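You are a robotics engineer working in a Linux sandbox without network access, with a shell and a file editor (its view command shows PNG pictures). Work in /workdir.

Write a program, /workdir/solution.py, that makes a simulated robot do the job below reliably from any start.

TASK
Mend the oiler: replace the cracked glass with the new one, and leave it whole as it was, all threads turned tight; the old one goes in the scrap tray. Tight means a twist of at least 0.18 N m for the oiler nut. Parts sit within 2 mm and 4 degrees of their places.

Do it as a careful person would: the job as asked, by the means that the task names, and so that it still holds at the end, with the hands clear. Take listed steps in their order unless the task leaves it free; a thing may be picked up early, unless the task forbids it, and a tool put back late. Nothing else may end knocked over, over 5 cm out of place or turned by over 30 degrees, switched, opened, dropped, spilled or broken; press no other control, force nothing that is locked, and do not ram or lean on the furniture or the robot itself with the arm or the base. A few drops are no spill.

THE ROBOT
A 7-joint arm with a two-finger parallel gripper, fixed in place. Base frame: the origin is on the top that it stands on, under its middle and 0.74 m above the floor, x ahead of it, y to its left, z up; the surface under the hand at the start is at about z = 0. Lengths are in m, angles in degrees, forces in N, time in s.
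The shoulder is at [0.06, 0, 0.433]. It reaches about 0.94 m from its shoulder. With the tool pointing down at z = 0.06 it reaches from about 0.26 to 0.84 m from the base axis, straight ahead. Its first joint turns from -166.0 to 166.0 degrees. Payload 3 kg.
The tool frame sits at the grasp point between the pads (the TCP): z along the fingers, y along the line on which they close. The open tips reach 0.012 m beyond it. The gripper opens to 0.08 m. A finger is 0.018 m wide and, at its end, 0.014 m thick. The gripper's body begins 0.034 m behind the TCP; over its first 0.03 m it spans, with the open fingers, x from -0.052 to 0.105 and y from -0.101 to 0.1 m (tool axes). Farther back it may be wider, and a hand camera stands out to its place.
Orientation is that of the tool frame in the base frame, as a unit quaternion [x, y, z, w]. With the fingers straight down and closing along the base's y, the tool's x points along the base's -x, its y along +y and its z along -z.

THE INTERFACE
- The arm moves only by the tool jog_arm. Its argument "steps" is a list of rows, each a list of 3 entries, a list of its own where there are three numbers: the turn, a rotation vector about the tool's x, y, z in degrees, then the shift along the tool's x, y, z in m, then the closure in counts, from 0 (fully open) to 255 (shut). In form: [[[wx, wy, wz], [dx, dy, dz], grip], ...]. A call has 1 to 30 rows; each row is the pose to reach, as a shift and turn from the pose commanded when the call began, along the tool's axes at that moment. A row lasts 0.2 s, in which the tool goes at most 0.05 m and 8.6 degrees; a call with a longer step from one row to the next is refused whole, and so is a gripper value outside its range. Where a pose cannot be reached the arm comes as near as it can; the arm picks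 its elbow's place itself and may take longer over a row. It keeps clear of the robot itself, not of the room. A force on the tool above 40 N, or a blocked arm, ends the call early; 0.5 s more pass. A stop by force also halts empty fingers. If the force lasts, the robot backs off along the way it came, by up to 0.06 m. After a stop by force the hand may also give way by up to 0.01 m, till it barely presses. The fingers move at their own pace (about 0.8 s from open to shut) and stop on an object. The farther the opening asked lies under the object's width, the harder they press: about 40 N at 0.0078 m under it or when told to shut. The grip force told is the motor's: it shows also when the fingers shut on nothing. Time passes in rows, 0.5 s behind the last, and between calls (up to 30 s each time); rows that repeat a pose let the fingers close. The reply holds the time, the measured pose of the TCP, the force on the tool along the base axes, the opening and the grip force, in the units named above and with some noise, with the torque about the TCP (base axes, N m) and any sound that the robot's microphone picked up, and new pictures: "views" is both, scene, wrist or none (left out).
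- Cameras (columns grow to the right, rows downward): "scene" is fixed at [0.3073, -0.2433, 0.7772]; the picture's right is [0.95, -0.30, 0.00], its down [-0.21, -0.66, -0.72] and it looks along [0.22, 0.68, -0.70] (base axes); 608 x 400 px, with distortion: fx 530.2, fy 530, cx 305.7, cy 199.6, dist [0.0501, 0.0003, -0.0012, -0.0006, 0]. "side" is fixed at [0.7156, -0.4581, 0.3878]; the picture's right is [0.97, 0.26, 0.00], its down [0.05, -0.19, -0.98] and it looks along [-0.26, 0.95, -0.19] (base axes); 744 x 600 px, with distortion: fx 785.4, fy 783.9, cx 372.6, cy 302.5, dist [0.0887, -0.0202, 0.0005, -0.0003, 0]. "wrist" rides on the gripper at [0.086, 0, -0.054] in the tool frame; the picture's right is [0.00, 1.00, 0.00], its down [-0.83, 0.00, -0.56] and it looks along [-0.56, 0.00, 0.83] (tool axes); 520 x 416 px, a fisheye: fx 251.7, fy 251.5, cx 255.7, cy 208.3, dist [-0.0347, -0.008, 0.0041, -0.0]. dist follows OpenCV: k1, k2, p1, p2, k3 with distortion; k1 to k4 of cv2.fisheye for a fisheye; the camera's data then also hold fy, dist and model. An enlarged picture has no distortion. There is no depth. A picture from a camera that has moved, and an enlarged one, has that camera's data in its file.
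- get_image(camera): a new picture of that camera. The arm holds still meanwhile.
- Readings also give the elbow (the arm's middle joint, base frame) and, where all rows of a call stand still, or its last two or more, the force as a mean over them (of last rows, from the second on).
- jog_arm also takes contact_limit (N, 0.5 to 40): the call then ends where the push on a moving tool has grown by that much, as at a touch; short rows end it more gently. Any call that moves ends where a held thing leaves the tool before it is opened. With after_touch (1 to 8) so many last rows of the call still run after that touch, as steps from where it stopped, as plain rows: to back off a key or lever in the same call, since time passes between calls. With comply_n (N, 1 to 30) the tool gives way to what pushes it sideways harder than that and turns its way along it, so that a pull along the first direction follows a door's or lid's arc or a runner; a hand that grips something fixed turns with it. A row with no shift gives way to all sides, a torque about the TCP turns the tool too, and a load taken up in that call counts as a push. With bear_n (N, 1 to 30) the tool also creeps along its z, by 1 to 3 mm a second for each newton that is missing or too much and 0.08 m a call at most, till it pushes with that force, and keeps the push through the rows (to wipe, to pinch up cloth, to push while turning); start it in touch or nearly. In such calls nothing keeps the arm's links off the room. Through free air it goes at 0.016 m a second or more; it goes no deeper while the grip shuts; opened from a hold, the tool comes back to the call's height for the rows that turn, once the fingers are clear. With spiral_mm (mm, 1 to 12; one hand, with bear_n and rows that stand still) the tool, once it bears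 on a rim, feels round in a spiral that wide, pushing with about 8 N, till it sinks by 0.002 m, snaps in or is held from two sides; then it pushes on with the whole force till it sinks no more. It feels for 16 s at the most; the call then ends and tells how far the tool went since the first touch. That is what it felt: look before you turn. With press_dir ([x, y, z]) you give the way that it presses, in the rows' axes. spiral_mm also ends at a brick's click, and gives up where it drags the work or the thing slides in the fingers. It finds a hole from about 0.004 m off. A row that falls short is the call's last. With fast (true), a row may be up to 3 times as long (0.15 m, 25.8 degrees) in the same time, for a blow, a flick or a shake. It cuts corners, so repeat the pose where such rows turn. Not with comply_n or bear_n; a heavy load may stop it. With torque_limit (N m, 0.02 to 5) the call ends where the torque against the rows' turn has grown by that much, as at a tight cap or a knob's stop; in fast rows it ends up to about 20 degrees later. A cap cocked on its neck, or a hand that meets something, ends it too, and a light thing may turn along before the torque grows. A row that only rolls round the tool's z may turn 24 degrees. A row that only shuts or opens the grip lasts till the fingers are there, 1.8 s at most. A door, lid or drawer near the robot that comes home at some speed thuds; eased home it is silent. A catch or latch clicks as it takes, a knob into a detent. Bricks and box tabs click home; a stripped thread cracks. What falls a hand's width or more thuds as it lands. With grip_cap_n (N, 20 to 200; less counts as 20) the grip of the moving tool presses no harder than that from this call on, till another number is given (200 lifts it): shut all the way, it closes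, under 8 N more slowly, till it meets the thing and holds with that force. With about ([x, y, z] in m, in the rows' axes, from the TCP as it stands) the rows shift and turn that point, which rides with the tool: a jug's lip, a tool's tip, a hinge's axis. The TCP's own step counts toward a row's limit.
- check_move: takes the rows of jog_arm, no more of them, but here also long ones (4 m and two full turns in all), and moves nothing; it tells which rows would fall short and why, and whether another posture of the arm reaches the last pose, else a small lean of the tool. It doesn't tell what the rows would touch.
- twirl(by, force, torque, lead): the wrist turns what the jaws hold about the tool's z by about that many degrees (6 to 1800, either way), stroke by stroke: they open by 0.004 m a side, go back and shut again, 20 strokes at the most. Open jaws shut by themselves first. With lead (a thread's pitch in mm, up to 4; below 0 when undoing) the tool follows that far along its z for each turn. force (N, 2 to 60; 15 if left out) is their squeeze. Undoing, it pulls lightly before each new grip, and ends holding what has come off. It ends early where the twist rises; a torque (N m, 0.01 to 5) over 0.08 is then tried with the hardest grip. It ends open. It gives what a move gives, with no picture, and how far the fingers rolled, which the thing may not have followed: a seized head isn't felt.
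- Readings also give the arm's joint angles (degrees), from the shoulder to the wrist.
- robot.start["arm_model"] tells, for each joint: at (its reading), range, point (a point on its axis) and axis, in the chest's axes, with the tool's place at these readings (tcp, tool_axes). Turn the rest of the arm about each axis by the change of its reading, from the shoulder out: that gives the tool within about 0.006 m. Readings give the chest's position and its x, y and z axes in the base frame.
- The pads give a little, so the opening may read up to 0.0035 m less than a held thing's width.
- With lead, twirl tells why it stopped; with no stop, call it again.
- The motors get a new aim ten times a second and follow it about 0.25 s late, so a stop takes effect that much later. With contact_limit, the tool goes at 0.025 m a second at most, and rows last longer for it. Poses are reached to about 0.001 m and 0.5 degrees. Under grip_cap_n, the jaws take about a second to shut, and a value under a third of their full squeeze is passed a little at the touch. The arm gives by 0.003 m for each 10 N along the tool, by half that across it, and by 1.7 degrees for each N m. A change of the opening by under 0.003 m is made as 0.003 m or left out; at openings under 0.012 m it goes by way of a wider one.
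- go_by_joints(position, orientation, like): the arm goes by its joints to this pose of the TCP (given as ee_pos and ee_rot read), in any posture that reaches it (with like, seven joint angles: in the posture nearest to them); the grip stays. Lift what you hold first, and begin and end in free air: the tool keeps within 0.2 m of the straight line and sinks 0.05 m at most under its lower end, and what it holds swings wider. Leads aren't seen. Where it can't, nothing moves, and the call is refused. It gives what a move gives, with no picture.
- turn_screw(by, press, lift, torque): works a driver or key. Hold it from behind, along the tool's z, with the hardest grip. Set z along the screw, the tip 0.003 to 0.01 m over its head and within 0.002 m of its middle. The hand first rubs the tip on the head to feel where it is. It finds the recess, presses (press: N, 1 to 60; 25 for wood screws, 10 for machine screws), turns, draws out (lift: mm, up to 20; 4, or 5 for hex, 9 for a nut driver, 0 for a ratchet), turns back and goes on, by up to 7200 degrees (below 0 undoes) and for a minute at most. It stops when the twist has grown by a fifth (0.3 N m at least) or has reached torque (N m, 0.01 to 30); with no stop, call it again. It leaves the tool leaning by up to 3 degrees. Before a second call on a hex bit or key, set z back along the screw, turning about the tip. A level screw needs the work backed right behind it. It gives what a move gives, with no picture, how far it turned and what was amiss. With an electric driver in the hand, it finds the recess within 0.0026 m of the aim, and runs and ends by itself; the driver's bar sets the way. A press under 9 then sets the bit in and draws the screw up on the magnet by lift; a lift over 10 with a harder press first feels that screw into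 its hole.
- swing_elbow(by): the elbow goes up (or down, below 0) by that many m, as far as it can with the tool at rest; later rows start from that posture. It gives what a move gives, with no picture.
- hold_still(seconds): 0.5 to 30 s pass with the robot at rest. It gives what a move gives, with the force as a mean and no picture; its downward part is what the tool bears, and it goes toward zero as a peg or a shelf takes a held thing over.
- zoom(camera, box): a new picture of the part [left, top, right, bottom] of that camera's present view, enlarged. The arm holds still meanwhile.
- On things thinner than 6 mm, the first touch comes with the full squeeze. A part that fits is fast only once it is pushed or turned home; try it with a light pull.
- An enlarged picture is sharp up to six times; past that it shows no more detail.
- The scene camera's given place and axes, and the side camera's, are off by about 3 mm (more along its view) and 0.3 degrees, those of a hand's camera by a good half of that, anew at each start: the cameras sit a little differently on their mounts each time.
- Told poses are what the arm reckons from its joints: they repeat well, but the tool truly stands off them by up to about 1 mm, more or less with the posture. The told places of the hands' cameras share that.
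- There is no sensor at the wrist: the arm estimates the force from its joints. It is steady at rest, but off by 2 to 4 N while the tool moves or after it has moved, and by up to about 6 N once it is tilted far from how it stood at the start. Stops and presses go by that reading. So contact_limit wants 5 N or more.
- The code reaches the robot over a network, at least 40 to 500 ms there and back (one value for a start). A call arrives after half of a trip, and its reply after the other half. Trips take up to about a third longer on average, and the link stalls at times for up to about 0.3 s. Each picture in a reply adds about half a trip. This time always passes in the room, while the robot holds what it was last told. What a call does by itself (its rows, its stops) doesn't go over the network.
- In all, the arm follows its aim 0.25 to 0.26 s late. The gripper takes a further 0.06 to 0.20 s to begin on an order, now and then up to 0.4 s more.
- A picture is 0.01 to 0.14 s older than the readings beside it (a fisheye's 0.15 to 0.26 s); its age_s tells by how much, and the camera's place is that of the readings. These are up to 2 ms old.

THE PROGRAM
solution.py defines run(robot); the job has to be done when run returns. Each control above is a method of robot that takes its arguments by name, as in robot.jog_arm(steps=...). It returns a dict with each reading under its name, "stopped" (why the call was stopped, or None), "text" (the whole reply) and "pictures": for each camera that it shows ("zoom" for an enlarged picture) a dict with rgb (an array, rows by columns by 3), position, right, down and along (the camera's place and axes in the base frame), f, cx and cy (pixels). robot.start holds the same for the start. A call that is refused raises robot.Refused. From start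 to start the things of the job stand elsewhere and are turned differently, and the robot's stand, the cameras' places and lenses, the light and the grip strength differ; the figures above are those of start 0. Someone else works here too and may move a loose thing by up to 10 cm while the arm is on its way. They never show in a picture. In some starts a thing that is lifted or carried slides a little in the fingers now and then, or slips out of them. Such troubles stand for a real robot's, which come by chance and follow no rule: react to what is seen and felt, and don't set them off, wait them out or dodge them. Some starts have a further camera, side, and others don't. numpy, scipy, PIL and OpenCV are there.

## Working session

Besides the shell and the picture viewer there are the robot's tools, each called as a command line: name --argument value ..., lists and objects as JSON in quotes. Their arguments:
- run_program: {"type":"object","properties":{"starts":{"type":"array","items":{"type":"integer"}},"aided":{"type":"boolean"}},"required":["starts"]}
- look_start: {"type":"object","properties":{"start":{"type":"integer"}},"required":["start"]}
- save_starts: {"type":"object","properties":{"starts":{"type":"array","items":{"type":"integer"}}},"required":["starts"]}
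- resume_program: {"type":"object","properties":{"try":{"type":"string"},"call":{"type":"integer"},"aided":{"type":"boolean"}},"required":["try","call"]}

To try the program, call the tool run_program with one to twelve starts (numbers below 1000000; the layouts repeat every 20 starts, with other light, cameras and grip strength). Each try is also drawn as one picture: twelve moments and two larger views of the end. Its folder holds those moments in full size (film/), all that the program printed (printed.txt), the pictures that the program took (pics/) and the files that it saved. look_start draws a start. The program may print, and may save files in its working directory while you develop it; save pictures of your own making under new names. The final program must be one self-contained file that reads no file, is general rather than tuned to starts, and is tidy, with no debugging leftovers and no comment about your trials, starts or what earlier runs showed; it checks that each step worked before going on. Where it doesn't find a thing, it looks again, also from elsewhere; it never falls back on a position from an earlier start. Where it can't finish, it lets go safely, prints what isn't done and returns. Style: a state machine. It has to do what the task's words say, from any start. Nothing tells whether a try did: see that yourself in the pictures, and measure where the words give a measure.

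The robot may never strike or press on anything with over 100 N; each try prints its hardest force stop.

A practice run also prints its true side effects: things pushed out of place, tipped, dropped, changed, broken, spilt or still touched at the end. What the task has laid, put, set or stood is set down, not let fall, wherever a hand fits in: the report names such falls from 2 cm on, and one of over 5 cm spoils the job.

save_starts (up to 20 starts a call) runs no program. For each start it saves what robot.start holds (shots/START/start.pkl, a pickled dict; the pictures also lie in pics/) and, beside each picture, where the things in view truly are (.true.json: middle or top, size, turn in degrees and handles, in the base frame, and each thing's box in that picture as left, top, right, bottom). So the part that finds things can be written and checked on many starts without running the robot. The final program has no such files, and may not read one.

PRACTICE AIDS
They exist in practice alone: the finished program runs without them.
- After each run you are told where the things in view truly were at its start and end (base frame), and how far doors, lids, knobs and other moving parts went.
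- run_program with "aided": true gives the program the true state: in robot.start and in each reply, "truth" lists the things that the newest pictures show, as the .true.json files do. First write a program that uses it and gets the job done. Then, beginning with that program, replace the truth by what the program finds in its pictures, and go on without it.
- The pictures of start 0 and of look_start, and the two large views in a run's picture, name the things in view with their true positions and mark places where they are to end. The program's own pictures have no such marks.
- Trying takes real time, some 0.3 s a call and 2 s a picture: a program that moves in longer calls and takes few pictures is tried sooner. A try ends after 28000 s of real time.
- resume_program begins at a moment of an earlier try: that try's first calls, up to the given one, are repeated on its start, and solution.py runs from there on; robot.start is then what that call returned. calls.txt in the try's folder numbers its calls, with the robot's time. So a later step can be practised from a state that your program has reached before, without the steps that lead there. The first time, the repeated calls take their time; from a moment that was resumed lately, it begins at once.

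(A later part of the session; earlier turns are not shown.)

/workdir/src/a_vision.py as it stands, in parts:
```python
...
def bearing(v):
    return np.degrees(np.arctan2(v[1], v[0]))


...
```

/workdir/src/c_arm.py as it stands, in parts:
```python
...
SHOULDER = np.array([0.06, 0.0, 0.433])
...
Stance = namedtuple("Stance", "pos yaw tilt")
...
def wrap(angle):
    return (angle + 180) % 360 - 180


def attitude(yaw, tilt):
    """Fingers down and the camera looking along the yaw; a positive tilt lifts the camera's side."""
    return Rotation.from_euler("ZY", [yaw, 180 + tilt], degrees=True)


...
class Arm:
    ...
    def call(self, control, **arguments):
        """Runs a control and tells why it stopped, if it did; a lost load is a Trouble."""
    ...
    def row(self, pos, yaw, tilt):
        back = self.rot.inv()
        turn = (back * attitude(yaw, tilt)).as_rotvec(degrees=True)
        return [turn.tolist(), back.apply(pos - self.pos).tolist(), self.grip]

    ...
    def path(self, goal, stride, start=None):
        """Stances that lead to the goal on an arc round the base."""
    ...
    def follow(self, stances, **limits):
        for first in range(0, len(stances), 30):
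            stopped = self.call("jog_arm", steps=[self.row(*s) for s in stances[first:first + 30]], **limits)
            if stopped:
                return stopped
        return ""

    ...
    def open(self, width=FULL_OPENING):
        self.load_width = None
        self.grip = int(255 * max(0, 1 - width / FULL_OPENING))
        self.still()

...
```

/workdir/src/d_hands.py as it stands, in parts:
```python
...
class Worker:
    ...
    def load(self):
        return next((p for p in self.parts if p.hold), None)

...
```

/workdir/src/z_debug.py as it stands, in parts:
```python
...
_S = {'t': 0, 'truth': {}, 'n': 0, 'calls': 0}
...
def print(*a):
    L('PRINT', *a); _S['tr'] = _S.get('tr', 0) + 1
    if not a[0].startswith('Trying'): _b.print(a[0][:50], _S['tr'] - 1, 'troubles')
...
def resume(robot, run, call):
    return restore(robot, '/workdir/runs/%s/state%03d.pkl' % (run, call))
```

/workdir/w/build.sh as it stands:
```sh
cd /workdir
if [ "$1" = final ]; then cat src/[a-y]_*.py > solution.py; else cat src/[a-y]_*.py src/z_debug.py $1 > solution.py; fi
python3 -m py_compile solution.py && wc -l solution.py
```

run_program --starts '[85,89,90,91,92,93,94,96,97,98]' --aided true

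```text
start 85: the program ran to its end; ended at 848 s after 391 calls; force stops 0; side effects: none; picture: runs/060_start85/film.png
truly, at the start (base frame, m): glass middle [0.329, 0.236, 0.028], turned 49.0 degrees; oiler cover middle [0.409, 0.369, 0.128], turned -135.0 degrees; oiler nut middle [0.409, 0.369, 0.147], turned -135.0 degrees; cracked glass middle [0.409, 0.369, 0.096], turned -135.0 degrees; scrap tray top [0.548, 0.542, 0.004], turned -100.0 degrees
truly, at the end (base frame, m): glass middle [0.409, 0.369, 0.096], turned 58.0 degrees; oiler cover middle [0.409, 0.37, 0.128], turned -149.0 degrees; oiler nut middle [0.409, 0.369, 0.147], turned 148.0 degrees; cracked glass middle [0.549, 0.542, 0.032], turned -129.0 degrees; scrap tray top [0.548, 0.542, 0.004], turned -100.0 degrees; scrap tray middle [0.548, 0.542, 0.011], turned -100.0 degrees
The oiler is mended, its nut took 0.27 N m, and th 4 troubles

start 89: the program ran to its end; ended at 739 s after 286 calls; force stops 0; side effects: none; picture: runs/060_start89/film.png
truly, at the start (base frame, m): glass middle [0.239, 0.239, 0.028], turned -33.0 degrees; oiler cover middle [0.409, 0.298, 0.128], turned -135.0 degrees; oiler nut middle [0.409, 0.298, 0.147], turned -135.0 degrees; cracked glass middle [0.409, 0.298, 0.096], turned -135.0 degrees; scrap tray top [0.613, 0.337, 0.004], turned -98.0 degrees
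truly, at the end (base frame, m): glass middle [0.409, 0.299, 0.096], turned -45.0 degrees; oiler cover middle [0.409, 0.299, 0.128], turned -155.0 degrees; oiler nut middle [0.409, 0.298, 0.147], turned 156.0 degrees; cracked glass middle [0.613, 0.334, 0.032], turned -141.0 degrees; scrap tray top [0.613, 0.337, 0.004], turned -98.0 degrees; scrap tray middle [0.613, 0.337, 0.011], turned -98.0 degrees
The oiler is mended, its nut took 0.30 N m, and th 2 troubles

start 90: the program ran to its end; ended at 865 s after 415 calls; force stops 0; side effects: none; picture: runs/060_start90/film.png
truly, at the start (base frame, m): glass middle [0.189, 0.335, 0.028], turned -76.0 degrees; oiler cover middle [0.197, 0.44, 0.128], turned -135.0 degrees; oiler nut middle [0.197, 0.44, 0.147], turned -135.0 degrees; cracked glass middle [0.197, 0.44, 0.096], turned -135.0 degrees; scrap tray top [0.41, 0.447, 0.004], turned -125.0 degrees; scrap tray middle [0.41, 0.447, 0.011], turned -125.0 degrees
truly, at the end (base frame, m): glass middle [0.197, 0.44, 0.096], turned -80.0 degrees; oiler cover middle [0.197, 0.439, 0.128], turned -164.0 degrees; oiler nut middle [0.197, 0.44, 0.147], turned 7.0 degrees; cracked glass middle [0.406, 0.446, 0.032], turned -164.0 degrees; scrap tray top [0.41, 0.447, 0.004], turned -125.0 degrees; scrap tray middle [0.41, 0.447, 0.011], turned -125.0 degrees
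The oiler is mended, its nut took 0.29 N m, and th 6 troubles

start 91: the program ran to its end; ended at 720 s after 305 calls; force stops 0; side effects: ol glass old was dropped, not set down; picture: runs/060_start91/film.png
truly, at the start (base frame, m): glass middle [0.339, 0.603, 0.028], turned 173.0 degrees; oiler cover middle [0.228, 0.55, 0.128], turned -90.0 degrees; oiler nut middle [0.228, 0.55, 0.147], turned -90.0 degrees; cracked glass middle [0.228, 0.55, 0.096], turned -90.0 degrees; scrap tray top [0.203, 0.752, 0.004], turned -69.0 degrees; folding rule middle [0.598, 0.11, 0.017], turned -83.0 degrees
truly, at the end (base frame, m): glass middle [0.345, 0.602, 0.028], turned 170.0 degrees; oiler cover middle [0.349, 0.478, 0.011], turned -90.0 degrees; oiler nut middle [0.093, 0.528, 0.008], turned -101.0 degrees; cracked glass middle [0.463, 0.96, 0.025], turned 62.0 degrees; scrap tray top [0.203, 0.752, 0.004], turned -69.0 degrees; folding rule middle [0.598, 0.11, 0.017], turned -83.0 degrees
Not done: put the cracked glass in the scrap tray; 16 troubles

start 92: the program ran to its end; ended at 43 s after 51 calls; force stops 0; side effects: none; picture: runs/060_start92/film.png
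truly, at the start (base frame, m): glass middle [0.33, 0.545, 0.028], turned 72.0 degrees; oiler cover middle [0.128, 0.55, 0.128], turned -90.0 degrees; oiler nut middle [0.128, 0.55, 0.147], turned -90.0 degrees; cracked glass middle [0.128, 0.55, 0.096], turned -90.0 degrees; scrap tray top [0.13, 0.783, 0.004], turned -73.0 degrees
truly, at the end (base frame, m): glass middle [0.33, 0.545, 0.028], turned 72.0 degrees; oiler cover middle [0.128, 0.55, 0.128], turned -90.0 degrees; oiler nut middle [0.128, 0.55, 0.147], turned -90.0 degrees; cracked glass middle [0.128, 0.55, 0.096], turned -90.0 degrees; scrap tray top [0.13, 0.783, 0.004], turned -73.0 degrees
Not done: measure the oiler and find the tray and  15 troubles

start 93: the program ran to its end; ended at 698 s after 412 calls; force stops 0; side effects: none; picture: runs/060_start93/film.png
truly, at the start (base frame, m): glass middle [0.686, 0.124, 0.028], turned -3.0 degrees; oiler cover middle [0.55, 0.072, 0.128], turned -180.0 degrees; oiler nut middle [0.55, 0.072, 0.147], turned -180.0 degrees; cracked glass middle [0.55, 0.072, 0.096], turned -180.0 degrees; scrap tray top [0.727, 0.006, 0.004], turned -178.0 degrees
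truly, at the end (base frame, m): glass middle [0.544, -0.15, 0.025], turned -38.0 degrees; oiler cover middle [0.526, 0.211, 0.011], turned -139.0 degrees; oiler nut middle [0.387, -0.114, 0.014], turned -16.0 degrees; cracked glass middle [0.726, 0.004, 0.032], turned 180.0 degrees; scrap tray top [0.727, 0.006, 0.004], turned -178.0 degrees; scrap tray middle [0.727, 0.006, 0.011], turned -178.0 degrees
Not done: seat the new glass; put the cover back;  18 troubles

start 94: the program ran to its end; ended at 693 s after 266 calls; force stops 0; side effects: none; picture: runs/060_start94/film.png
truly, at the start (base frame, m): glass middle [0.593, 0.304, 0.028], turned 34.0 degrees; oiler cover middle [0.55, 0.178, 0.128], turned 0.0 degrees; oiler nut middle [0.55, 0.178, 0.147], turned 0.0 degrees; cracked glass middle [0.55, 0.178, 0.096], turned 0.0 degrees; scrap tray top [0.435, 0.309, 0.004], turned -35.0 degrees; scrap tray middle [0.435, 0.309, 0.011], turned -35.0 degrees
truly, at the end (base frame, m): glass middle [0.55, 0.178, 0.096], turned 34.0 degrees; oiler cover middle [0.551, 0.178, 0.128], turned 0.0 degrees; oiler nut middle [0.55, 0.178, 0.147], turned -137.0 degrees; cracked glass middle [0.441, 0.298, 0.032], turned 0.0 degrees; scrap tray top [0.435, 0.309, 0.004], turned -35.0 degrees; scrap tray middle [0.435, 0.309, 0.011], turned -35.0 degrees
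The oiler is mended, its nut took 0.34 N m, and th 0 troubles

start 96: the program ran to its end; ended at 551 s after 279 calls; force stops 0; side effects: none; picture: runs/060_start96/film.png
truly, at the start (base frame, m): glass middle [0.485, 0.322, 0.028], turned -35.0 degrees; oiler cover middle [0.45, 0.178, 0.128], turned 0.0 degrees; oiler nut middle [0.45, 0.178, 0.147], turned 0.0 degrees; cracked glass middle [0.45, 0.178, 0.096], turned 0.0 degrees; scrap tray top [0.248, 0.261, 0.004], turned 12.0 degrees
truly, at the end (base frame, m): glass middle [0.487, 0.322, 0.028], turned -35.0 degrees; oiler cover middle [0.426, 0.04, 0.011], turned 0.0 degrees; oiler nut middle [0.472, 0.141, 0.015], turned -25.0 degrees; cracked glass middle [0.243, 0.256, 0.029], turned -22.0 degrees; scrap tray top [0.248, 0.261, 0.004], turned 12.0 degrees; scrap tray middle [0.248, 0.261, 0.011], turned 12.0 degrees
Not done: lay all loose parts clear of the oiler;  17 troubles

start 97: the program ran to its end; ended at 1044 s after 441 calls; force stops 0; side effects: ol nut was dropped, not set down; ol cover was dropped, not set down; picture: runs/060_start97/film.png
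truly, at the start (base frame, m): glass middle [0.664, 0.2, 0.028], turned 78.0 degrees; oiler cover middle [0.55, 0.128, 0.128], turned 0.0 degrees; oiler nut middle [0.55, 0.128, 0.147], turned 0.0 degrees; cracked glass middle [0.55, 0.128, 0.096], turned 0.0 degrees; scrap tray top [0.433, 0.285, 0.004], turned 9.0 degrees; scrap tray middle [0.433, 0.285, 0.011], turned 9.0 degrees; parts bin middle [0.07, 0.478, 0.063], turned 88.0 degrees
truly, at the end (base frame, m): glass middle [0.55, 0.128, 0.096], turned 78.0 degrees; oiler cover middle [0.549, 0.128, 0.128], turned -3.0 degrees; oiler nut middle [0.55, 0.128, 0.147], turned -153.0 degrees; cracked glass middle [0.44, 0.276, 0.032], turned 0.0 degrees; scrap tray top [0.433, 0.285, 0.004], turned 9.0 degrees; scrap tray middle [0.433, 0.285, 0.011], turned 9.0 degrees
The oiler is mended, its nut took 0.32 N m, and th 4 troubles

start 98: the program ran to its end; ended at 791 s after 343 calls; force stops 0; side effects: none; picture: runs/060_start98/film.png
truly, at the start (base frame, m): glass middle [0.411, 0.508, 0.028], turned -135.0 degrees; oiler cover middle [0.227, 0.48, 0.128], turned 45.0 degrees; oiler nut middle [0.227, 0.48, 0.147], turned 45.0 degrees; cracked glass middle [0.227, 0.48, 0.096], turned 45.0 degrees; scrap tray top [0.069, 0.471, 0.004], turned 47.0 degrees; scrap tray middle [0.069, 0.471, 0.011], turned 47.0 degrees
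truly, at the end (base frame, m): glass middle [0.228, 0.48, 0.096], turned -128.0 degrees; oiler cover middle [0.227, 0.48, 0.128], turned 23.0 degrees; oiler nut middle [0.227, 0.48, 0.147], turned 114.0 degrees; cracked glass middle [0.07, 0.474, 0.032], turned 45.0 degrees; scrap tray top [0.069, 0.471, 0.004], turned 47.0 degrees; scrap tray middle [0.069, 0.471, 0.011], turned 47.0 degrees
The oiler is mended, its nut took 0.28 N m, and th 3 troubles
```

```bash
cd /workdir && head -12 runs/060_start92/log.txt | cut -c1-220; head -6 runs/060_start92/joints.txt; for s in 93 96; do echo == $s; grep -v check runs/060_start$s/log.txt | grep -E "DROP|PRINT|stance|settle" | tail -n 70 | head -22 | cut -c1-150; done; echo == 97; grep -E "DROP|PRINT" runs/060_start97/log.txt | cut -c1-120
```

```text
   0.0 STATE FIND_OILER #0 cpu 0
   4.3 STATE SURVEY #7 cpu 2
   9.1 PRINT Trying to measure the oiler and find the tray and the new glass: the arm did not get there: out of reach.
  10.3 STATE SURVEY #9 cpu 2
  11.5 PRINT Trying to measure the oiler and find the tray and the new glass: the arm did not get there: out of reach.
  12.6 STATE SURVEY #11 cpu 2
  13.8 PRINT Trying to measure the oiler and find the tray and the new glass: the arm did not get there: out of reach.
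  15.0 STATE SURVEY #13 cpu 2
  16.1 PRINT Trying to measure the oiler and find the tray and the new glass: the arm did not get there: out of reach.
  17.2 STATE SURVEY #15 cpu 2
  18.4 PRINT Trying to measure the oiler and find the tray and the new glass: the arm did not get there: out of reach.
  19.5 STATE SURVEY #17 cpu 2
#8 jog_arm [-69.4 554.9 345.7] [-6.1, -83.3, 78.6, 113.6, 79.1, 97.7, 40.6]
#9 jog_arm [-69.9 555.0 345.7] [-6.1, -83.3, 78.6, 113.6, 79.1, 97.6, 40.8]
#10 jog_arm [-69.9 555.0 345.7] [-6.1, -83.3, 78.6, 113.6, 79.1, 97.6, 40.8]
#11 jog_arm [-69.9 555.0 345.7] [-6.1, -83.3, 78.6, 113.6, 79.1, 97.6, 40.8]
#12 jog_arm [-69.9 555.0 345.7] [-6.1, -83.3, 78.6, 113.6, 79.1, 97.6, 40.8]
#13 jog_arm [-69.9 555.0 345.7] [-6.1, -83.3, 78.6, 113.6, 79.1, 97.6, 40.8]
== 93
 321.3   stance [725.5 5.3 56.9] yaw 103 (57) tilt 0 open 69
 323.5 PRINT Trying to put the cracked glass in the scrap tray: the part has slipped out of the fingers.
 331.9   v024 settle cracked glass score 0.59 ev 144 [549.1 73.5 67.4] lean 0.0 y 0.87/0.22 ERR [-0.9 0.5 -1.1] true tilt 0
 331.9   stance [549.1 73.5 120.4] yaw 102 (48) tilt 0 open 70
 342.0   v025 settle cracked glass score 0.65 ev 194 [549.6 73.8 67.9] lean 0.1 y 0.79/0.27 ERR [-0.3 0.8 -0.6] true tilt 0
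 350.5   stance [725.5 5.5 57.8] yaw 101 (56) tilt 0 open 69
 366.6   v027 settle cracked glass score 0.65 ev 208 [725.5 5.0 3.8] lean 0.1 y 0.66/0.08 ERR [-0.4 1.0 -0.7] true tilt 0
 366.6   stance [534.0 -0.9 16.7] yaw 101 (57) tilt -30 open 48
 377.8   v028 settle nut score 0.83 ev 139 [534.8 -1.6 16.3] lean 180.0 y 0.95/0.00 ERR [-0.2 0.4 0.3] true tilt 180
 385.5   stance [396.6 -114.0 17.6] yaw 71 (45) tilt 45 open 47
 388.1 DROP nut [534.5 -1.7 113.3]
 389.9 PRINT Trying to lay all loose parts clear of the oiler: the part has slipped out of the fingers.
 400.5   v030 settle nut score 0.42 ev -7 [553.7 97.3 151.2] lean 15.4 y 0.98/0.09 ERR [18.5 98.3 150.9] true tilt 180
 404.6   v031 settle nut score 0.62 ev 65 [535.5 2.1 16.0] lean 180.0 y 0.94/0.00 ERR [-0.5 1.2 -0.0] true tilt 180
 404.6   stance [535.5 2.2 16.7] yaw 105 (60) tilt -30 open 48
 416.1   v032 settle nut score 0.84 ev 141 [536.2 1.6 16.2] lean 180.0 y 0.92/0.00 ERR [0.2 0.6 0.2] true tilt 180
 423.6   stance [396.0 -111.0 17.1] yaw 75 (48) tilt 45 open 47
 444.4   v034 settle nut score 0.75 ev 85 [389.4 -105.6 14.0] lean 90.1 y 0.64/0.00 ERR [0.1 0.7 0.0] true tilt 90
 444.4   stance [685.5 125.3 52.9] yaw 75 (19) tilt 0 open 70
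 456.9   v035 settle new glass score 0.69 ev 249 [686.1 125.2 -0.2] lean 0.1 y 0.00/0.00 ERR [0.1 1.2 -0.7] true tilt 0
 465.8   stance [549.9 73.4 217.1] yaw 75 (22) tilt 0 open 49
 469.4 DROP new glass [685.8 125.8 220.8]
== 96
 272.6   v018 settle nut score 0.70 ev 100 [472.5 135.2 21.0] lean 140.4 y 0.89/0.05 ERR [0.5 -0.7 -0.1] true tilt 141
 272.6   stance [450.0 178.2 139.0] yaw 93 (24) tilt 0 open 42
 282.1   v019 settle cover score 0.81 ev 193 [450.1 178.0 116.6] lean 0.0 y 0.90/0.13 ERR [0.1 0.0 -0.4] true tilt 0
 290.4   stance [426.0 40.1 21.7] yaw 93 (42) tilt 0 open 42
 305.7   v021 settle cover score 0.85 ev 234 [426.5 40.8 -0.1] lean 0.0 y 0.92/0.00 ERR [0.5 0.8 -0.1] true tilt 0
 305.7   stance [450.0 178.2 121.0] yaw 93 (24) tilt 0 open 70
 314.4   v022 settle cracked glass score 0.68 ev 216 [450.6 178.4 67.6] lean 0.1 y 0.77/0.26 ERR [-0.3 0.4 -0.9] true tilt 0
 322.4   stance [252.5 245.7 57.2] yaw 111 (15) tilt 0 open 70
 327.6 DROP cracked glass [272.2 244.6 221.0]
 330.4 PRINT Trying to put the cracked glass in the scrap tray: the part has slipped out of the fingers.
 339.5   v024 settle cracked glass score 0.48 ev 33 [430.0 325.2 24.7] lean 89.2 y 0.53/0.00 ERR [0.0 -0.4 0.1] true tilt 90
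 339.5   stance None
 339.5   stance [437.0 298.6 46.1] yaw 195 (112) tilt 0 open 75
 350.5   v025 settle cracked glass score 0.43 ev -22 [429.4 325.7 24.8] lean 89.9 y 0.61/0.00 ERR [-0.3 0.2 -0.2] true tilt 90
 357.9   v027 settle cracked glass score 0.53 ev 87 [444.4 271.7 24.8] lean 89.4 y 0.55/0.00 ERR [0.2 -0.8 0.1] true tilt 90
 357.9   stance None
 357.9   stance [437.2 298.2 46.1] yaw 195 (112) tilt 0 open 75
 367.9   v028 settle cracked glass score 0.44 ev -10 [443.8 272.7 24.9] lean 90.2 y 0.62/0.00 ERR [-0.4 0.2 -0.1] true tilt 90
 375.2   v030 settle cracked glass score 0.53 ev 82 [429.6 324.9 25.4] lean 90.6 y 0.56/0.00 ERR [-0.1 -0.6 0.1] true tilt 90
 375.2   stance None
 375.2   stance [436.9 298.4 46.1] yaw 195 (112) tilt -15 open 75
 384.9   v031 settle cracked glass score 0.46 ev 11 [430.1 325.5 25.0] lean 90.2 y 0.50/0.00 ERR [0.3 -0.1 -0.1] true tilt 90
== 97
 281.1 DROP nut [547.8 90.4 197.0]
 282.8 PRINT Trying to lay the nut aside: the part has slipped out of the fingers.
 334.9 DROP cover [574.0 -9.7 92.0]
 336.9 PRINT Trying to lay the cover aside: the part has slipped out of the fingers.
 458.5 DROP cover [562.8 82.2 198.4]
 460.6 PRINT Trying to put the cover back: the part has slipped out of the fingers.
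 622.3 DROP nut [608.8 276.8 183.6]
 624.5 PRINT Trying to set the nut on its thread: the part has slipped out of the fingers.
1044.1 PRINT The oiler is mended, its nut took 0.32 N m, and the old glass is in the tray.
```

```bash
cd /workdir && for r in runs/*_start12 runs/*_start32 runs/*_start52 runs/*_start72; do echo $r; head -3 $r/joints.txt 2>/dev/null; done; python3 - <<'E'
import pickle,glob
for s in range(20):
    try: d=pickle.load(open(f'shots/{s}/start.pkl','rb'))
    except Exception as e: continue
    print(s,d['ee_pos'],d['ee_rot'],d['joint angles'])
d=pickle.load(open('runs/060_start92/state007.pkl','rb')); print(d['bench']['oiler'], d['pictures']['wrist']['position'])
E
for r in runs/060_* runs/052_* runs/044_*; do echo -n "${r#runs/} "; head -1 $r/joints.txt | cut -d' ' -f3-; done
```

```text
runs/014_start12
runs/015_start12
runs/020_start12
runs/034_start32
#8 jog_arm [129.0 549.2 329.3] [58.0, 9.0, 25.3, 124.2, -5.5, 47.8, 49.0]
#11 jog_arm [127.8 549.0 240.3] [59.5, 19.0, 23.2, 126.4, -11.8, 36.7, 53.2]
#14 jog_arm [127.6 551.8 185.4] [64.0, 26.1, 18.1, 125.4, -15.8, 30.7, 56.3]
runs/040_start52
#8 jog_arm [126.3 537.2 330.5] [61.2, 6.6, 22.0, 126.7, -3.7, 47.2, 47.9]
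#9 jog_arm [126.8 536.9 330.5] [61.2, 6.6, 22.0, 126.8, -3.5, 47.1, 47.8]
#10 go_by_joints [126.5 536.6 330.5] [86.4, 6.1, -3.5, 126.9, 0.4, 47.0, 45.0]
runs/043_start72
#8 jog_arm [125.3 548.4 329.6] [35.1, 12.0, 49.2, 124.2, -12.4, 48.6, 53.8]
#11 jog_arm [127.6 549.5 240.1] [41.2, 23.3, 41.4, 125.9, -24.7, 38.5, 61.9]
#14 jog_arm [129.1 549.9 185.4] [46.1, 30.3, 35.2, 124.5, -31.5, 34.2, 66.4]
0 [0.3157, 0.2545, 0.4029] [0.0, 1.0, 0.0, 0.0] [43.6, -31.7, 1.2, 154.0, 0.8, 57.8, 44.2]
1 [0.2158, 0.419, 0.4355] [0.0, 1.0, 0.0, 0.0] [67.8, -17.5, 1.7, 136.9, 0.6, 60.6, 69.1]
2 [0.3915, 0.2873, 0.3571] [0.002, 1.0, 0.001, -0.002] [38.9, -12.9, 2.0, 144.8, 0.9, 48.2, 40.4]
3 [0.2805, 0.3814, 0.3698] [0.0, 1.0, 0.0, 0.0] [58.6, -13.8, 1.3, 143.6, 0.4, 50.2, 59.6]
4 [0.2735, 0.4725, 0.4139] [0.0, 1.0, 0.0, 0.0] [63.2, -3.9, 2.5, 125.8, 0.2, 58.1, 65.5]
5 [0.0213, 0.4944, 0.3656] [0.0, 1.0, 0.0, 0.0] [63.0, -4.8, 31.2, 133.8, 3.2, 50.4, 92.1]
6 [0.2141, 0.4927, 0.3545] [0.001, 1.0, 0.0, 0.0] [72.4, 0.1, 0.2, 130.6, 0.0, 49.3, 72.7]
7 [0.4164, 0.2205, 0.4191] [0.0, 1.0, -0.001, -0.001] [37.7, -21.5, -5.7, 143.0, -2.5, 58.6, 33.7]
8 [0.2719, 0.4015, 0.3373] [-0.001, 1.0, 0.0, 0.0] [60.8, -8.2, 1.4, 143.3, 0.3, 45.0, 61.9]
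9 [0.4356, 0.0428, 0.3737] [0.0, 1.0, 0.0, 0.0] [4.1, -25.7, 2.4, 153.9, 1.3, 51.8, 5.4]
10 [-0.0986, 0.4621, 0.3489] [0.0, 1.0, 0.002, 0.001] [54.2, -6.6, 54.5, 136.2, 7.1, 47.8, 103.6]
11 [0.1829, 0.4166, 0.3321] [0.001, 1.0, -0.001, -0.001] [72.1, -11.0, 1.5, 147.1, 0.4, 44.0, 73.3]
12 [-0.2032, 0.4683, 0.4293] [-0.001, 1.0, 0.0, -0.001] [102.5, -1.7, 16.7, 120.7, 0.7, 60.9, 118.7]
13 [0.4194, 0.0769, 0.419] [0.0, 1.0, 0.0, -0.001] [26.0, -32.2, -13.2, 151.2, -7.9, 60.7, 18.7]
14 [0.5161, 0.1813, 0.3963] [0.001, 1.0, 0.0, 0.0] [18.6, -7.4, 3.0, 132.6, 0.5, 54.8, 21.4]
15 [0.38, 0.3758, 0.3984] [0.0, 1.0, 0.0, 0.0] [65.3, -7.3, -15.4, 131.9, -2.4, 55.2, 51.4]
16 [0.53, 0.0564, 0.3411] [-0.001, 1.0, 0.0, -0.001] [2.9, -5.5, 4.0, 139.4, 0.5, 46.1, 6.4]
17 [0.2052, 0.3167, 0.378] [0.001, 1.0, 0.0, 0.0] [64.2, -32.2, 1.2, 158.2, 0.8, 54.0, 64.8]
18 [0.3497, 0.3381, 0.3799] [-0.001, 1.0, 0.0, 0.0] [48.1, -13.9, 1.2, 142.1, 0.4, 51.7, 49.1]
19 [0.0358, 0.4525, 0.3947] [-0.001, 1.0, 0.001, 0.0] [58.9, -16.4, 33.1, 139.3, 10.9, 54.9, 84.6]
[0.1273462  0.54485407 0.        ] [-0.3342  0.5022  0.4139]
060_start85 [401.6 366.8 329.9] [51.7, 0.1, -4.7, 134.6, 0.1, 45.4, 45.1]
060_start89 [410.7 300.7 329.8] [53.3, -6.3, -12.8, 142.1, -1.7, 44.2, 45.9]
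060_start90 [193.7 432.9 329.6] [70.1, -7.5, 2.8, 143.8, 0.4, 43.8, 44.6]
060_start91 [226.9 549.3 329.8] [49.2, 12.4, 24.7, 119.7, -6.8, 49.3, 50.0]
060_start92 [-69.4 554.9 345.7] [-6.1, -83.3, 78.6, 113.6, 79.1, 97.7, 40.6]
060_start93 [554.1 67.3 329.7] [4.3, -0.3, 3.4, 135.1, -0.1, 45.4, 45.2]
060_start94 [550.2 182.1 329.4] [31.1, 3.6, -10.7, 130.4, 0.8, 46.1, 44.5]
060_start96 [451.6 175.8 329.7] [3.5, -12.4, 21.0, 148.2, 6.3, 43.5, 40.4]
060_start97 [553.4 126.9 329.6] [26.1, 1.4, -11.7, 133.0, 0.6, 45.7, 44.4]
060_start98 [226.7 480.4 329.5] [35.9, 1.5, 35.0, 133.3, -1.1, 45.6, 45.6]
052_start75 [556.6 184.9 329.6] [9.1, 4.5, 11.4, 129.2, -1.4, 46.4, 46.2]
052_start80 [550.3 232.8 330.1] [37.5, 6.5, -12.2, 126.4, 1.6, 47.2, 44.0]
052_start81 [407.7 365.9 330.2] [49.0, 0.6, -2.6, 134.0, 0.2, 45.6, 44.9]
052_start82 [552.2 184.3 329.6] [27.7, 3.7, -7.2, 130.1, 0.9, 46.1, 44.2]
052_start83 [493.9 181.6 330.0] [26.2, -4.9, -3.4, 140.7, -0.5, 44.1, 45.6]
052_start84 [545.6 176.6 329.8] [3.9, 2.5, 16.1, 131.7, -0.8, 45.9, 45.6]
052_start85 [401.4 366.9 329.4] [51.7, 0.1, -4.6, 134.8, 0.0, 45.2, 45.2]
052_start86 [159.5 479.4 330.0] [33.6, -2.6, 44.6, 137.1, 2.6, 44.6, 43.3]
052_start87 [477.8 225.3 329.5] [38.2, -4.2, -9.8, 139.8, -1.2, 44.3, 46.0]
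052_start88 [408.8 366.9 330.2] [27.5, 0.8, 19.0, 133.9, -0.3, 45.3, 45.1]
044_start60 [552.3 228.4 329.7] [8.0, 6.7, 17.1, 126.6, -2.7, 47.1, 47.1]
044_start61 [407.6 369.4 330.5] [40.0, 1.0, 6.8, 133.5, -0.2, 45.7, 45.4]
044_start74 [549.7 175.4 329.8] [8.1, 3.2, 11.6, 130.8, -1.0, 46.3, 45.8]
044_start75 [556.7 184.6 329.8] [9.2, 4.5, 11.3, 129.1, -1.6, 46.4, 46.3]
044_start76 [446.1 187.9 330.1] [8.2, -12.1, 18.0, 148.0, 5.4, 43.7, 41.3]
044_start77 [546.6 129.7 329.9] [14.7, 0.4, 0.3, 134.4, -0.2, 45.2, 45.2]
044_start78 [226.7 480.3 330.4] [63.6, 1.1, 7.2, 133.3, 0.2, 45.6, 44.7]
044_start79 [228.3 406.7 329.1] [49.2, -10.1, 18.5, 146.1, 5.1, 43.7, 40.9]
```

```bash
cd /workdir && cat > w/x2.py <<'E'

def run(robot):
    r = robot.hold_still(seconds=0.5)
    _b.print(r['ee_pos'], r['joint angles'], r['elbow'])
    for k in range(3):
        pos = np.array(r['ee_pos']); az = bearing(pos - SHOULDER); J = r['joint angles']
        try:
            o = robot.go_by_joints(position=r['ee_pos'], orientation=r['ee_rot'], like=[az, 0, 0, J[3], 0, 45, 60])
            _b.print(o['t'], o['ee_pos'], o['joint angles'], o['stopped']); break
        except robot.Refused as e:
            _b.print('refused', e)
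        r = robot.swing_elbow(by=0.3)
        _b.print('swing', r['t'], r['ee_pos'], r['joint angles'], r['elbow'], r['stopped'])
E
sh w/build.sh w/x2.py
```

```text
1577 solution.py
```

resume_program --try "060_start92" --call 8 --aided true

```text
start 92: the program ran to its end; ended at 14 s after 7 calls; force stops 0; side effects: none; picture: runs/061_start92/film.png
truly, at the start (base frame, m): glass middle [0.33, 0.545, 0.028], turned 72.0 degrees; oiler cover middle [0.128, 0.55, 0.128], turned -90.0 degrees; oiler nut middle [0.128, 0.55, 0.147], turned -90.0 degrees; cracked glass middle [0.128, 0.55, 0.096], turned -90.0 degrees; scrap tray top [0.13, 0.783, 0.004], turned -73.0 degrees
truly, at the end (base frame, m): glass middle [0.33, 0.545, 0.028], turned 72.0 degrees; oiler cover middle [0.128, 0.55, 0.128], turned -90.0 degrees; oiler nut middle [0.128, 0.55, 0.147], turned -90.0 degrees; cracked glass middle [0.128, 0.55, 0.096], turned -90.0 degrees; scrap tray top [0.13, 0.783, 0.004], turned -73.0 degrees
[-0.0699, 0.555, 0.3457] [-6.1, -83.3, 78.6, 113.6, 79.1, 97.6, 40.8] [-0.2421, 0.114, 0.486]
refused it found no way there; nothing moved
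swing 11.7 [-0.0699, 0.555, 0.3457] [-6.1, -83.3, 78.6, 113.6, 79.1, 97.6, 40.8] [-0.2421, 0.114, 0.486] None
refused it found no way there; nothing moved
swing 13.0 [-0.0699, 0.555, 0.3457] [-6.1, -83.3, 78.6, 113.6, 79.1, 97.6, 40.8] [-0.2421, 0.114, 0.486] None
refused it found no way there; nothing moved
swing 14.3 [-0.0699, 0.555, 0.3457] [-6.1, -83.3, 78.6, 113.6, 79.1, 97.6, 40.8] [-0.2421, 0.114, 0.486] None
```

```bash
cd /workdir && for s in 93 96; do echo == $s; grep -v check runs/060_start$s/log.txt | grep -E "DROP|PRINT|stance|settle" | tail -n 48 | head -20 | cut -c1-150; done; grep check runs/060_start93/log.txt | tail -2 | cut -c1-150; grep PRINT runs/060_start96/log.txt | tail -3
```

```text
== 93
 472.0 PRINT Trying to seat the new glass: the part has slipped out of the fingers.
 481.0   v037 settle new glass score 0.55 ev 102 [655.7 131.3 24.8] lean 89.8 y 0.00/0.00 ERR [-1.0 0.9 -0.0] true tilt 90
 481.0   stance [613.9 141.6 25.0] yaw 166 (107) tilt -30 open 70
 493.7   v038 settle new glass score 0.62 ev 174 [656.8 131.1 25.1] lean 89.6 y 0.01/0.05 ERR [0.1 0.8 0.3] true tilt 90
 502.5   stance [553.1 -137.0 26.7] yaw 52 (23) tilt -30 open 69
 524.9   v040 settle new glass score 0.63 ev 186 [527.0 -171.2 24.6] lean 89.6 y 0.00/0.08 ERR [-0.1 0.5 -0.2] true tilt 90
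 524.9   stance [553.4 -137.3 24.9] yaw 52 (23) tilt 45 open 70
 533.0   v041 settle new glass score 0.54 ev 91 [526.8 -171.0 24.8] lean 89.7 y 0.00/0.00 ERR [-0.2 0.7 -0.1] true tilt 90
 535.4 PRINT Trying to seat the new glass: the arm did not get there: stopped in row 2: the arm was blocked; the commanded pose is now the measured on
 538.0   stance [553.3 -137.1 25.0] yaw 52 (22) tilt 45 open 70
 542.3   v042 settle new glass score 0.53 ev 79 [526.7 -170.9 24.7] lean 89.8 y 0.00/0.00 ERR [-0.3 0.8 -0.2] true tilt 90
 545.8 PRINT Trying to seat the new glass: the arm did not get there: stopped in row 3: the arm was blocked (forearm on something outside); the comman
 548.4   stance [553.2 -137.0 24.8] yaw 52 (22) tilt 45 open 70
 552.8   v043 settle new glass score 0.53 ev 84 [526.7 -170.8 24.7] lean 89.8 y 0.00/0.00 ERR [-0.3 0.8 -0.2] true tilt 90
 555.3 PRINT Trying to seat the new glass: the arm did not get there: stopped in row 2: the arm was blocked (forearm on something outside); the comman
 557.7   stance [553.2 -137.0 24.9] yaw 52 (22) tilt 45 open 70
 561.9   v044 settle new glass score 0.54 ev 96 [526.7 -170.8 24.8] lean 89.7 y 0.00/0.00 ERR [-0.4 0.8 -0.1] true tilt 90
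 565.2 PRINT Trying to seat the new glass: the arm did not get there: stopped in row 2: the arm was blocked; the commanded pose is now the measured on
 567.8   stance [553.2 -137.0 25.0] yaw 52 (22) tilt 45 open 70
 572.1   v045 settle new glass score 0.52 ev 72 [526.8 -170.8 24.6] lean 89.7 y 0.00/0.00 ERR [-0.3 0.8 -0.3] true tilt 90
== 96
 393.1   stance [259.3 264.4 49.8] yaw 15 (-83) tilt 0 open 75
 405.8   stance [241.9 257.1 49.8] yaw -21 (-121) tilt 0 open 75
 417.4   v034 settle cracked glass score 0.44 ev -12 [233.1 230.6 29.1] lean 89.9 y 0.71/0.13 ERR [0.2 0.1 0.2] true tilt 90
 424.9   v036 settle cracked glass score 0.60 ev 157 [252.9 282.0 29.1] lean 90.1 y 0.50/0.01 ERR [0.0 0.4 0.0] true tilt 90
 424.9   stance None
 424.9 PRINT Trying to lay all loose parts clear of the oiler: there is no room for the hand at the nut.
 445.8   v039 settle nut score 0.67 ev 59 [471.8 147.8 5.5] lean 39.2 y 0.88/0.04 ERR [0.1 1.7 -3.3] true tilt 141
 445.8   stance None
 445.8 PRINT Trying to lay all loose parts clear of the oiler: there is no room for the hand at the nut.
 453.6   v041 settle nut score 0.64 ev 52 [472.1 147.9 5.2] lean 37.8 y 0.86/0.04 ERR [0.2 2.0 -3.5] true tilt 141
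 453.6   stance None
 453.6 PRINT Trying to lay all loose parts clear of the oiler: there is no room for the hand at the nut.
 461.4   v043 settle nut score 0.66 ev 83 [472.4 135.4 21.0] lean 140.6 y 0.91/0.04 ERR [0.3 -0.5 -0.2] true tilt 141
 461.4   stance None
 461.4 PRINT Trying to lay all loose parts clear of the oiler: there is no room for the hand at the nut.
 469.0   v045 settle nut score 0.67 ev 89 [472.5 135.2 21.0] lean 140.4 y 0.91/0.04 ERR [0.4 -0.7 -0.1] true tilt 141
 469.0   stance None
 469.0 PRINT Trying to lay all loose parts clear of the oiler: there is no room for the hand at the nut.
 476.8   v047 settle nut score 0.67 ev 60 [471.8 147.9 5.3] lean 38.7 y 0.88/0.04 ERR [0.1 2.0 -3.4] true tilt 141
 476.8   stance None
 404.6    check would fall short: row 10, 11, 12, 13, 14, 15 (row 10: joint 7 at its end (1 is at the shoulder); short by 0.00
 697.6 PRINT Not done: seat the new glass; put the cover back; set the nut on its thread; screw the nut down; turn the nut tight; check the work.
 538.9 PRINT Trying to lay all loose parts clear of the oiler: there is no room for the hand at the nut.
 546.6 PRINT Trying to lay all loose parts clear of the oiler: there is no room for the hand at the nut.
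 551.0 PRINT Not done: lay all loose parts clear of the oiler; seat the new glass; put the cover back; set the nut on its thread; screw the nut down; turn the nut tight; check the work.
```

```bash
cd /workdir && sed -n '/ 281.1 DROP/,$p' runs/060_start97/log.txt | grep -E "DROP|settle (nut|cover)|picked (nut|cover)|hold (nut|cover)" | cut -c1-140; grep -B3 -A1 "#2[0-9][0-9] jog_arm \[55[0-9].[0-9] -13" runs/060_start93/joints.txt | sed -n 10,22p;  cat runs/060_start97/printed.txt
```

```text
 281.1 DROP nut [547.8 90.4 197.0]
 297.1   v017 settle nut score 0.44 ev -4 [557.3 129.1 153.0] lean 26.5 y 0.94/0.62 
 301.5   v018 settle nut score 0.55 ev 32 [386.9 278.9 19.7] lean 60.3 y 0.04/0.12 
 306.1   v019 settle nut score 0.61 ev 66 [469.2 -71.6 16.0] lean 180.0 y 0.44/0.00 
 316.7   v020 settle cover score 0.87 ev 226 [549.8 128.7 116.7] lean 0.0 y 0.94/0.17 
 325.6  picked cover [-0.2 0.0 22.1]
 334.9 DROP cover [574.0 -9.7 92.0]
 347.8   v023 settle cover score 0.80 ev 208 [576.4 -12.1 -0.1] lean 0.0 y 0.87/0.00 
 442.5   v031 settle cover score 0.88 ev 246 [576.6 -11.2 -0.3] lean 0.0 y 0.93/0.00 
 452.8  picked cover [-0.3 0.0 22.6]
 458.5 DROP cover [562.8 82.2 198.4]
 470.6   v033 settle cover score 0.39 ev -39 [562.7 117.5 134.7] lean 136.9 y 0.31/0.07 
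 477.7   v034 settle cover score 0.84 ev 229 [574.9 34.8 -0.1] lean 0.0 y 0.65/0.00 
 492.1   v035 settle cover score 0.85 ev 233 [574.9 35.2 -0.2] lean 0.0 y 0.92/0.00 
 502.1  picked cover [0.3 0.0 21.7]
 510.3   v036 hold cover [-0.1 -0.0 21.7] pitch 0.1 at [549.9 129.0 163.8] score 0.79 
 519.6   v037 hold cover [-0.0 -0.0 21.9] pitch 0.7 at [550.2 128.4 129.7] score 0.74 
 534.0   v038 hold cover [-0.4 0.0 21.1] pitch 1.1 at [549.1 128.6 117.2] score 0.73 
 539.3   v039 settle cover score 0.86 ev 221 [549.4 128.3 116.7] lean 0.0 y 0.89/0.14 
 558.3   v040 settle nut score 0.77 ev 116 [469.4 -71.7 16.1] lean 180.0 y 0.95/0.00 
 567.7  picked nut [-1.0 0.0 0.4]
 593.5   v042 settle nut score 0.82 ev 141 [611.4 285.8 13.5] lean 89.1 y 0.79/0.00 ERR [-1.1 0.9 -0.4] true tilt 90
 605.2   v043 settle nut score 0.73 ev 91 [612.4 285.3 14.0] lean 89.9 y 0.82/0.00 ERR [-0.2 0.5 -0.0] true tilt 90
 614.5  picked nut [6.7 -0.0 11.3]
 622.3 DROP nut [608.8 276.8 183.6]
 635.7   v045 settle nut score 0.70 ev 98 [510.1 420.1 16.0] lean 180.0 y 0.94/0.00 
 649.2   v046 settle nut score 0.79 ev 124 [510.1 420.1 16.1] lean 180.0 y 0.95/0.00 
 658.5  picked nut [0.4 0.0 0.2]
 691.0   v048 settle nut score 0.82 ev 144 [411.5 -54.5 14.0] lean 89.7 y 0.84/0.00 ERR [-0.2 0.6 0.1] true tilt 90
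 709.9   v049 settle nut score 0.87 ev 154 [412.2 -54.6 14.2] lean 90.3 y 0.90/0.00 ERR [0.5 0.4 0.1] true tilt 90
 717.0  picked nut [10.7 0.0 4.3]
 730.1   v050 settle nut score 0.89 ev 159 [399.8 -67.3 14.1] lean 90.2 y 0.98/0.00 ERR [-0.7 1.1 0.1] true tilt 90
 744.0   v051 settle nut score 0.81 ev 91 [399.9 -67.9 14.2] lean 89.7 y 0.85/0.00 ERR [-0.5 0.5 0.2] true tilt 90
 752.1  picked nut [-10.2 -0.0 8.1]
 771.2   v052 settle nut score 0.74 ev 69 [412.7 -66.9 -0.0] lean 0.0 y 0.88/0.00 ERR [-0.3 0.1 -0.0] true tilt 0
 778.2   v053 settle nut score 0.88 ev 114 [412.5 -66.5 0.1] lean 0.0 y 0.99/0.00 ERR [-0.5 0.5 0.1] true tilt 0
 787.5  picked nut [-0.8 0.0 14.3]
 797.2   v054 hold nut [-1.0 -0.0 14.1] pitch 0.4 at [550.2 127.3 164.1] score 0.68 ERR [0.2 0.3 0.1] true tilt 0
 804.5   v055 hold nut [-0.8 0.0 14.3] pitch 0.4 at [549.7 128.0 146.8] score 0.83 ERR [-0.3 0.0 -0.2] true tilt 0
 809.6   v056 settle nut score 0.87 ev 112 [549.7 128.0 146.6] lean 0.0 y 0.92/0.39 ERR [-0.3 0.0 -0.4] true tilt 0
 817.1   v057 settle nut score 0.86 ev 109 [549.9 128.0 146.9] lean 0.0 y 0.94/0.37 ERR [-0.1 -0.0 -0.1] true tilt 0
 895.2   v058 settle nut score 0.83 ev 103 [549.9 128.1 143.1] lean 0.0 y 0.95/0.41 ERR [-0.1 0.1 0.1] true tilt 0
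 972.2   v059 settle nut score 0.83 ev 101 [549.6 128.0 139.2] lean 0.0 y 0.97/0.44 ERR [-0.4 0.0 0.2] true tilt 0
 997.0   v060 settle nut score 0.88 ev 114 [550.0 128.0 139.2] lean 0.0 y 0.94/0.43 ERR [0.0 0.0 0.2] true tilt 0
1029.5   v061 settle nut score 0.85 ev 108 [549.9 128.0 138.9] lean 0.0 y 0.95/0.43 ERR [-0.1 0.0 -0.1] true tilt 0
#253 jog_arm [553.3 -137.5 71.9] [-44.1, 41.5, 25.6, 127.3, 59.1, 14.5, -135.4]
#257 jog_arm [553.6 -137.5 71.8] [-44.1, 41.6, 25.6, 127.2, 59.1, 14.5, -135.4]
#258 jog_arm [554.0 -136.5 95.2] [-43.7, 37.4, 25.3, 129.3, 58.1, 16.4, -132.7]
#259 jog_arm [553.3 -138.6 95.4] [36.8, 55.9, -41.8, 112.7, -0.3, 51.5, -51.0]
#260 jog_arm [553.5 -136.7 68.9] [35.2, 59.0, -39.6, 110.6, 0.2, 50.4, -50.4]
#263 jog_arm [554.6 -136.1 59.3] [34.7, 60.1, -39.0, 110.1, 0.6, 49.3, -49.8]
#264 jog_arm [554.6 -136.1 59.3] [34.7, 60.1, -39.0, 110.1, 0.6, 49.3, -49.8]
#265 jog_arm [554.0 -136.2 103.9] [36.8, 54.3, -41.6, 113.2, -1.8, 52.0, -50.9]
#267 jog_arm [554.0 -136.2 103.6] [36.8, 54.3, -41.6, 113.2, -1.8, 52.0, -50.9]
#268 jog_arm [553.0 -137.0 95.2] [36.3, 55.2, -41.1, 113.0, -1.2, 51.2, -50.2]
#269 jog_arm [553.8 -136.6 70.4] [34.6, 58.3, -39.1, 110.9, -0.8, 50.1, -49.8]
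#272 jog_arm [553.4 -139.1 69.6] [34.1, 58.2, -38.9, 110.9, -1.2, 49.9, -49.7]
#273 jog_arm [553.4 -139.1 69.5] [34.1, 58.3, -38.8, 110.9, -1.2, 49.9, -49.7]
The oiler is mended, its nut took 0.32 N m, and th 4 troubles
```

View /workdir/runs/060_start93/film.png

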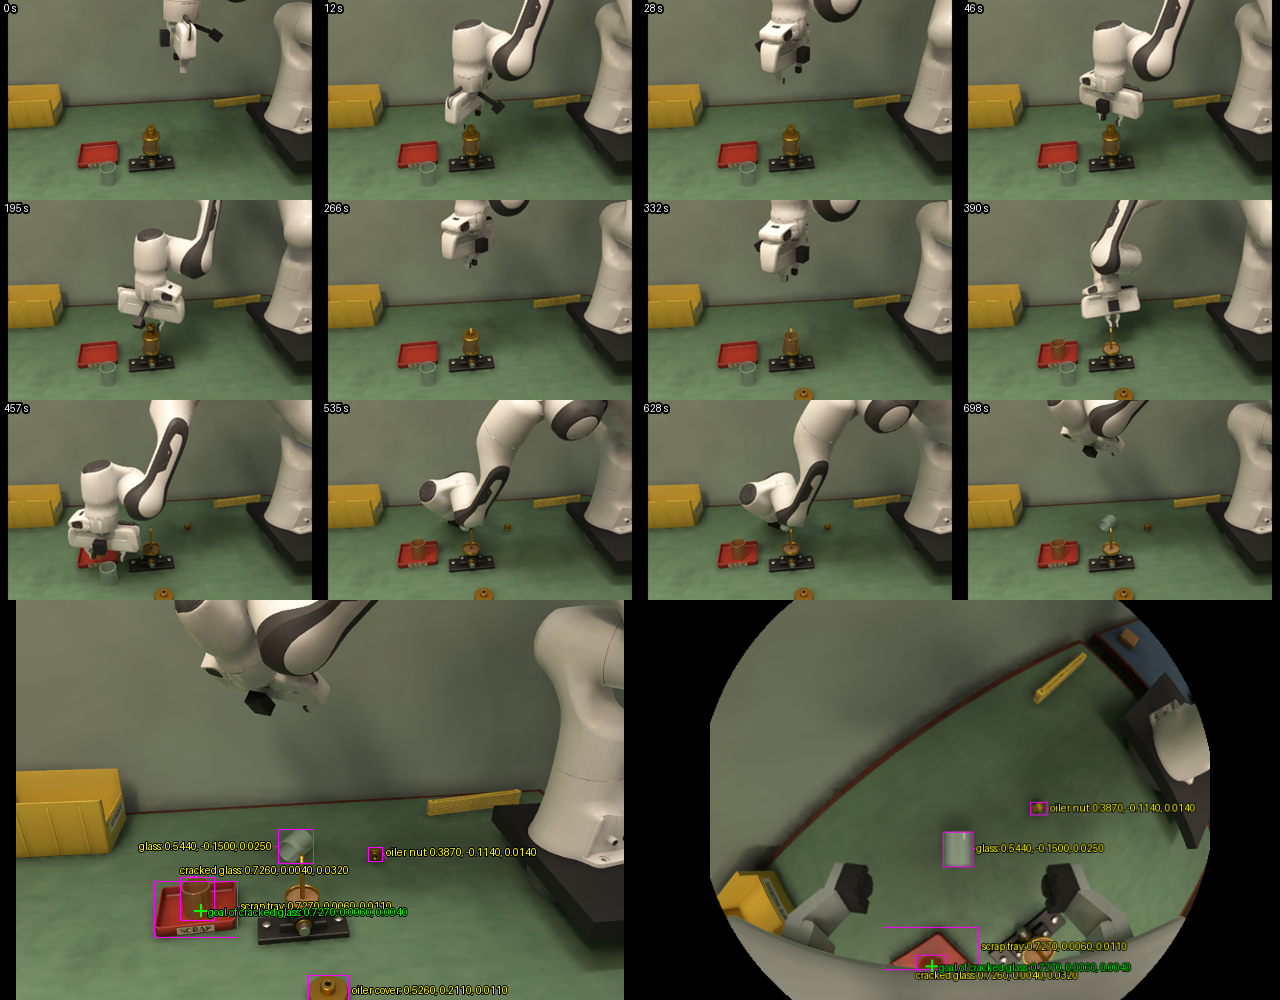

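```bash
cd /workdir && cat > w/x2.py <<'E'

def run(robot):
    j = resume(robot, '060_start92', 7); a = j.arm
    def gbj(pos, yaw):
        az = bearing(pos - SHOULDER)
        try:
            a.call('go_by_joints', position=list(pos), orientation=attitude(yaw, 0).as_quat().tolist(), like=[az, 0, 0, a.joints[3], 0, 45, az - yaw])
            _b.print('ok', a.pos, a.joints); return True
        except robot.Refused as e:
            _b.print('refused')
    _b.print(robot.check_move(steps=[a.row(np.array([0.0, 0.555, 0.33]), a.yaw, 0)])['text'][:300])
    if gbj(np.array([0.127, 0.545, 0.33]), 38): return
    for p in ([-0.15, 0.53, 0.35], [-0.248, 0.502, 0.36], [-0.2, 0.4, 0.36]):
        a.follow(a.path(Stance(np.array(p), a.yaw, 0), 0.03)); _b.print(a.pos, a.joints)
        if gbj(a.pos, a.yaw): return
        a.call('swing_elbow', by=0.3); _b.print('swing', a.pos, a.joints)
        if gbj(a.pos, a.yaw): return
E
sh w/build.sh w/x2.py
```

```text
1581 solution.py
```

resume_program --try "060_start92" --call 8 --aided true

```text
start 92: the program ran to its end; ended at 21 s after 15 calls; force stops 0; side effects: none; picture: runs/062_start92/film.png
truly, at the start (base frame, m): glass middle [0.33, 0.545, 0.028], turned 72.0 degrees; oiler cover middle [0.128, 0.55, 0.128], turned -90.0 degrees; oiler nut middle [0.128, 0.55, 0.147], turned -90.0 degrees; cracked glass middle [0.128, 0.55, 0.096], turned -90.0 degrees; scrap tray top [0.13, 0.783, 0.004], turned -73.0 degrees
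truly, at the end (base frame, m): glass middle [0.33, 0.545, 0.028], turned 72.0 degrees; oiler cover middle [0.128, 0.55, 0.128], turned -90.0 degrees; oiler nut middle [0.128, 0.55, 0.147], turned -90.0 degrees; cracked glass middle [0.128, 0.55, 0.096], turned -90.0 degrees; scrap tray top [0.13, 0.783, 0.004], turned -73.0 degrees
would fall short: row 1 (row 1: the arm would meet the robot's body; short by 0.072 m and 0.0 degrees; another posture of the arm reaches the last pose)
refused
[-0.1491  0.5289  0.3499] [3.0, -80.6, 79.4, 113.9, 77.3, 95.6, 49.6]
refused
swing [-0.1502  0.5298  0.3498] [5.3, -61.6, 88.0, 114.8, 63.5, 80.1, 54.2]
refused
[-0.2478  0.5013  0.3597] [12.1, -62.0, 88.5, 110.2, 62.8, 81.9, 65.5]
refused
swing [-0.2473  0.5016  0.3598] [11.9, -50.2, 94.6, 111.3, 53.0, 73.2, 70.0]
refused
[-0.1996  0.4003  0.3602] [35.6, -51.7, 78.6, 133.5, 54.2, 71.5, 66.1]
refused
swing [-0.1997  0.4006  0.3601] [37.3, -45.1, 78.8, 133.9, 48.9, 67.0, 69.5]
refused
```

save_starts --starts '[92]'

```text
shots/92: start.pkl, pics/000_scene.true.json, pics/000_wrist.true.json, pics/000_side.true.json
```

```bash
cd /workdir && python3 -c "
import pickle
d=pickle.load(open('shots/92/start.pkl','rb'));print(d['ee_pos'],d['joint angles'],d['elbow'])"
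```

```text
[-0.2496, 0.501, 0.3588] [12.1, -52.1, 93.7, 111.1, 55.0, 74.4, 87.2] [-0.2041, 0.0271, 0.623]
```

```bash
cd /workdir && cat > w/x2.py <<'E'

def run(robot):
    j = resume(robot, '060_start92', 7); a = j.arm
    for k in range(8):
        az = bearing(a.pos - SHOULDER)
        plain = np.array([az, 0, 0, a.joints[3], 0, 45, az - wrap(a.yaw - az - 45) - az - 45])
        for share in (1, 0.5, 0.25, 0.12):
            try:
                a.call('go_by_joints', position=list(a.pos), orientation=a.rot.as_quat().tolist(), like=(a.joints + share * (plain - a.joints)).tolist())
                _b.print('ok', share, _S['t'], a.pos, a.joints, round(a.yaw)); break
            except robot.Refused as e:
                pass
        if abs(a.joints[2]) < 20: break
E
sh w/build.sh w/x2.py
```

```text
1577 solution.py
```

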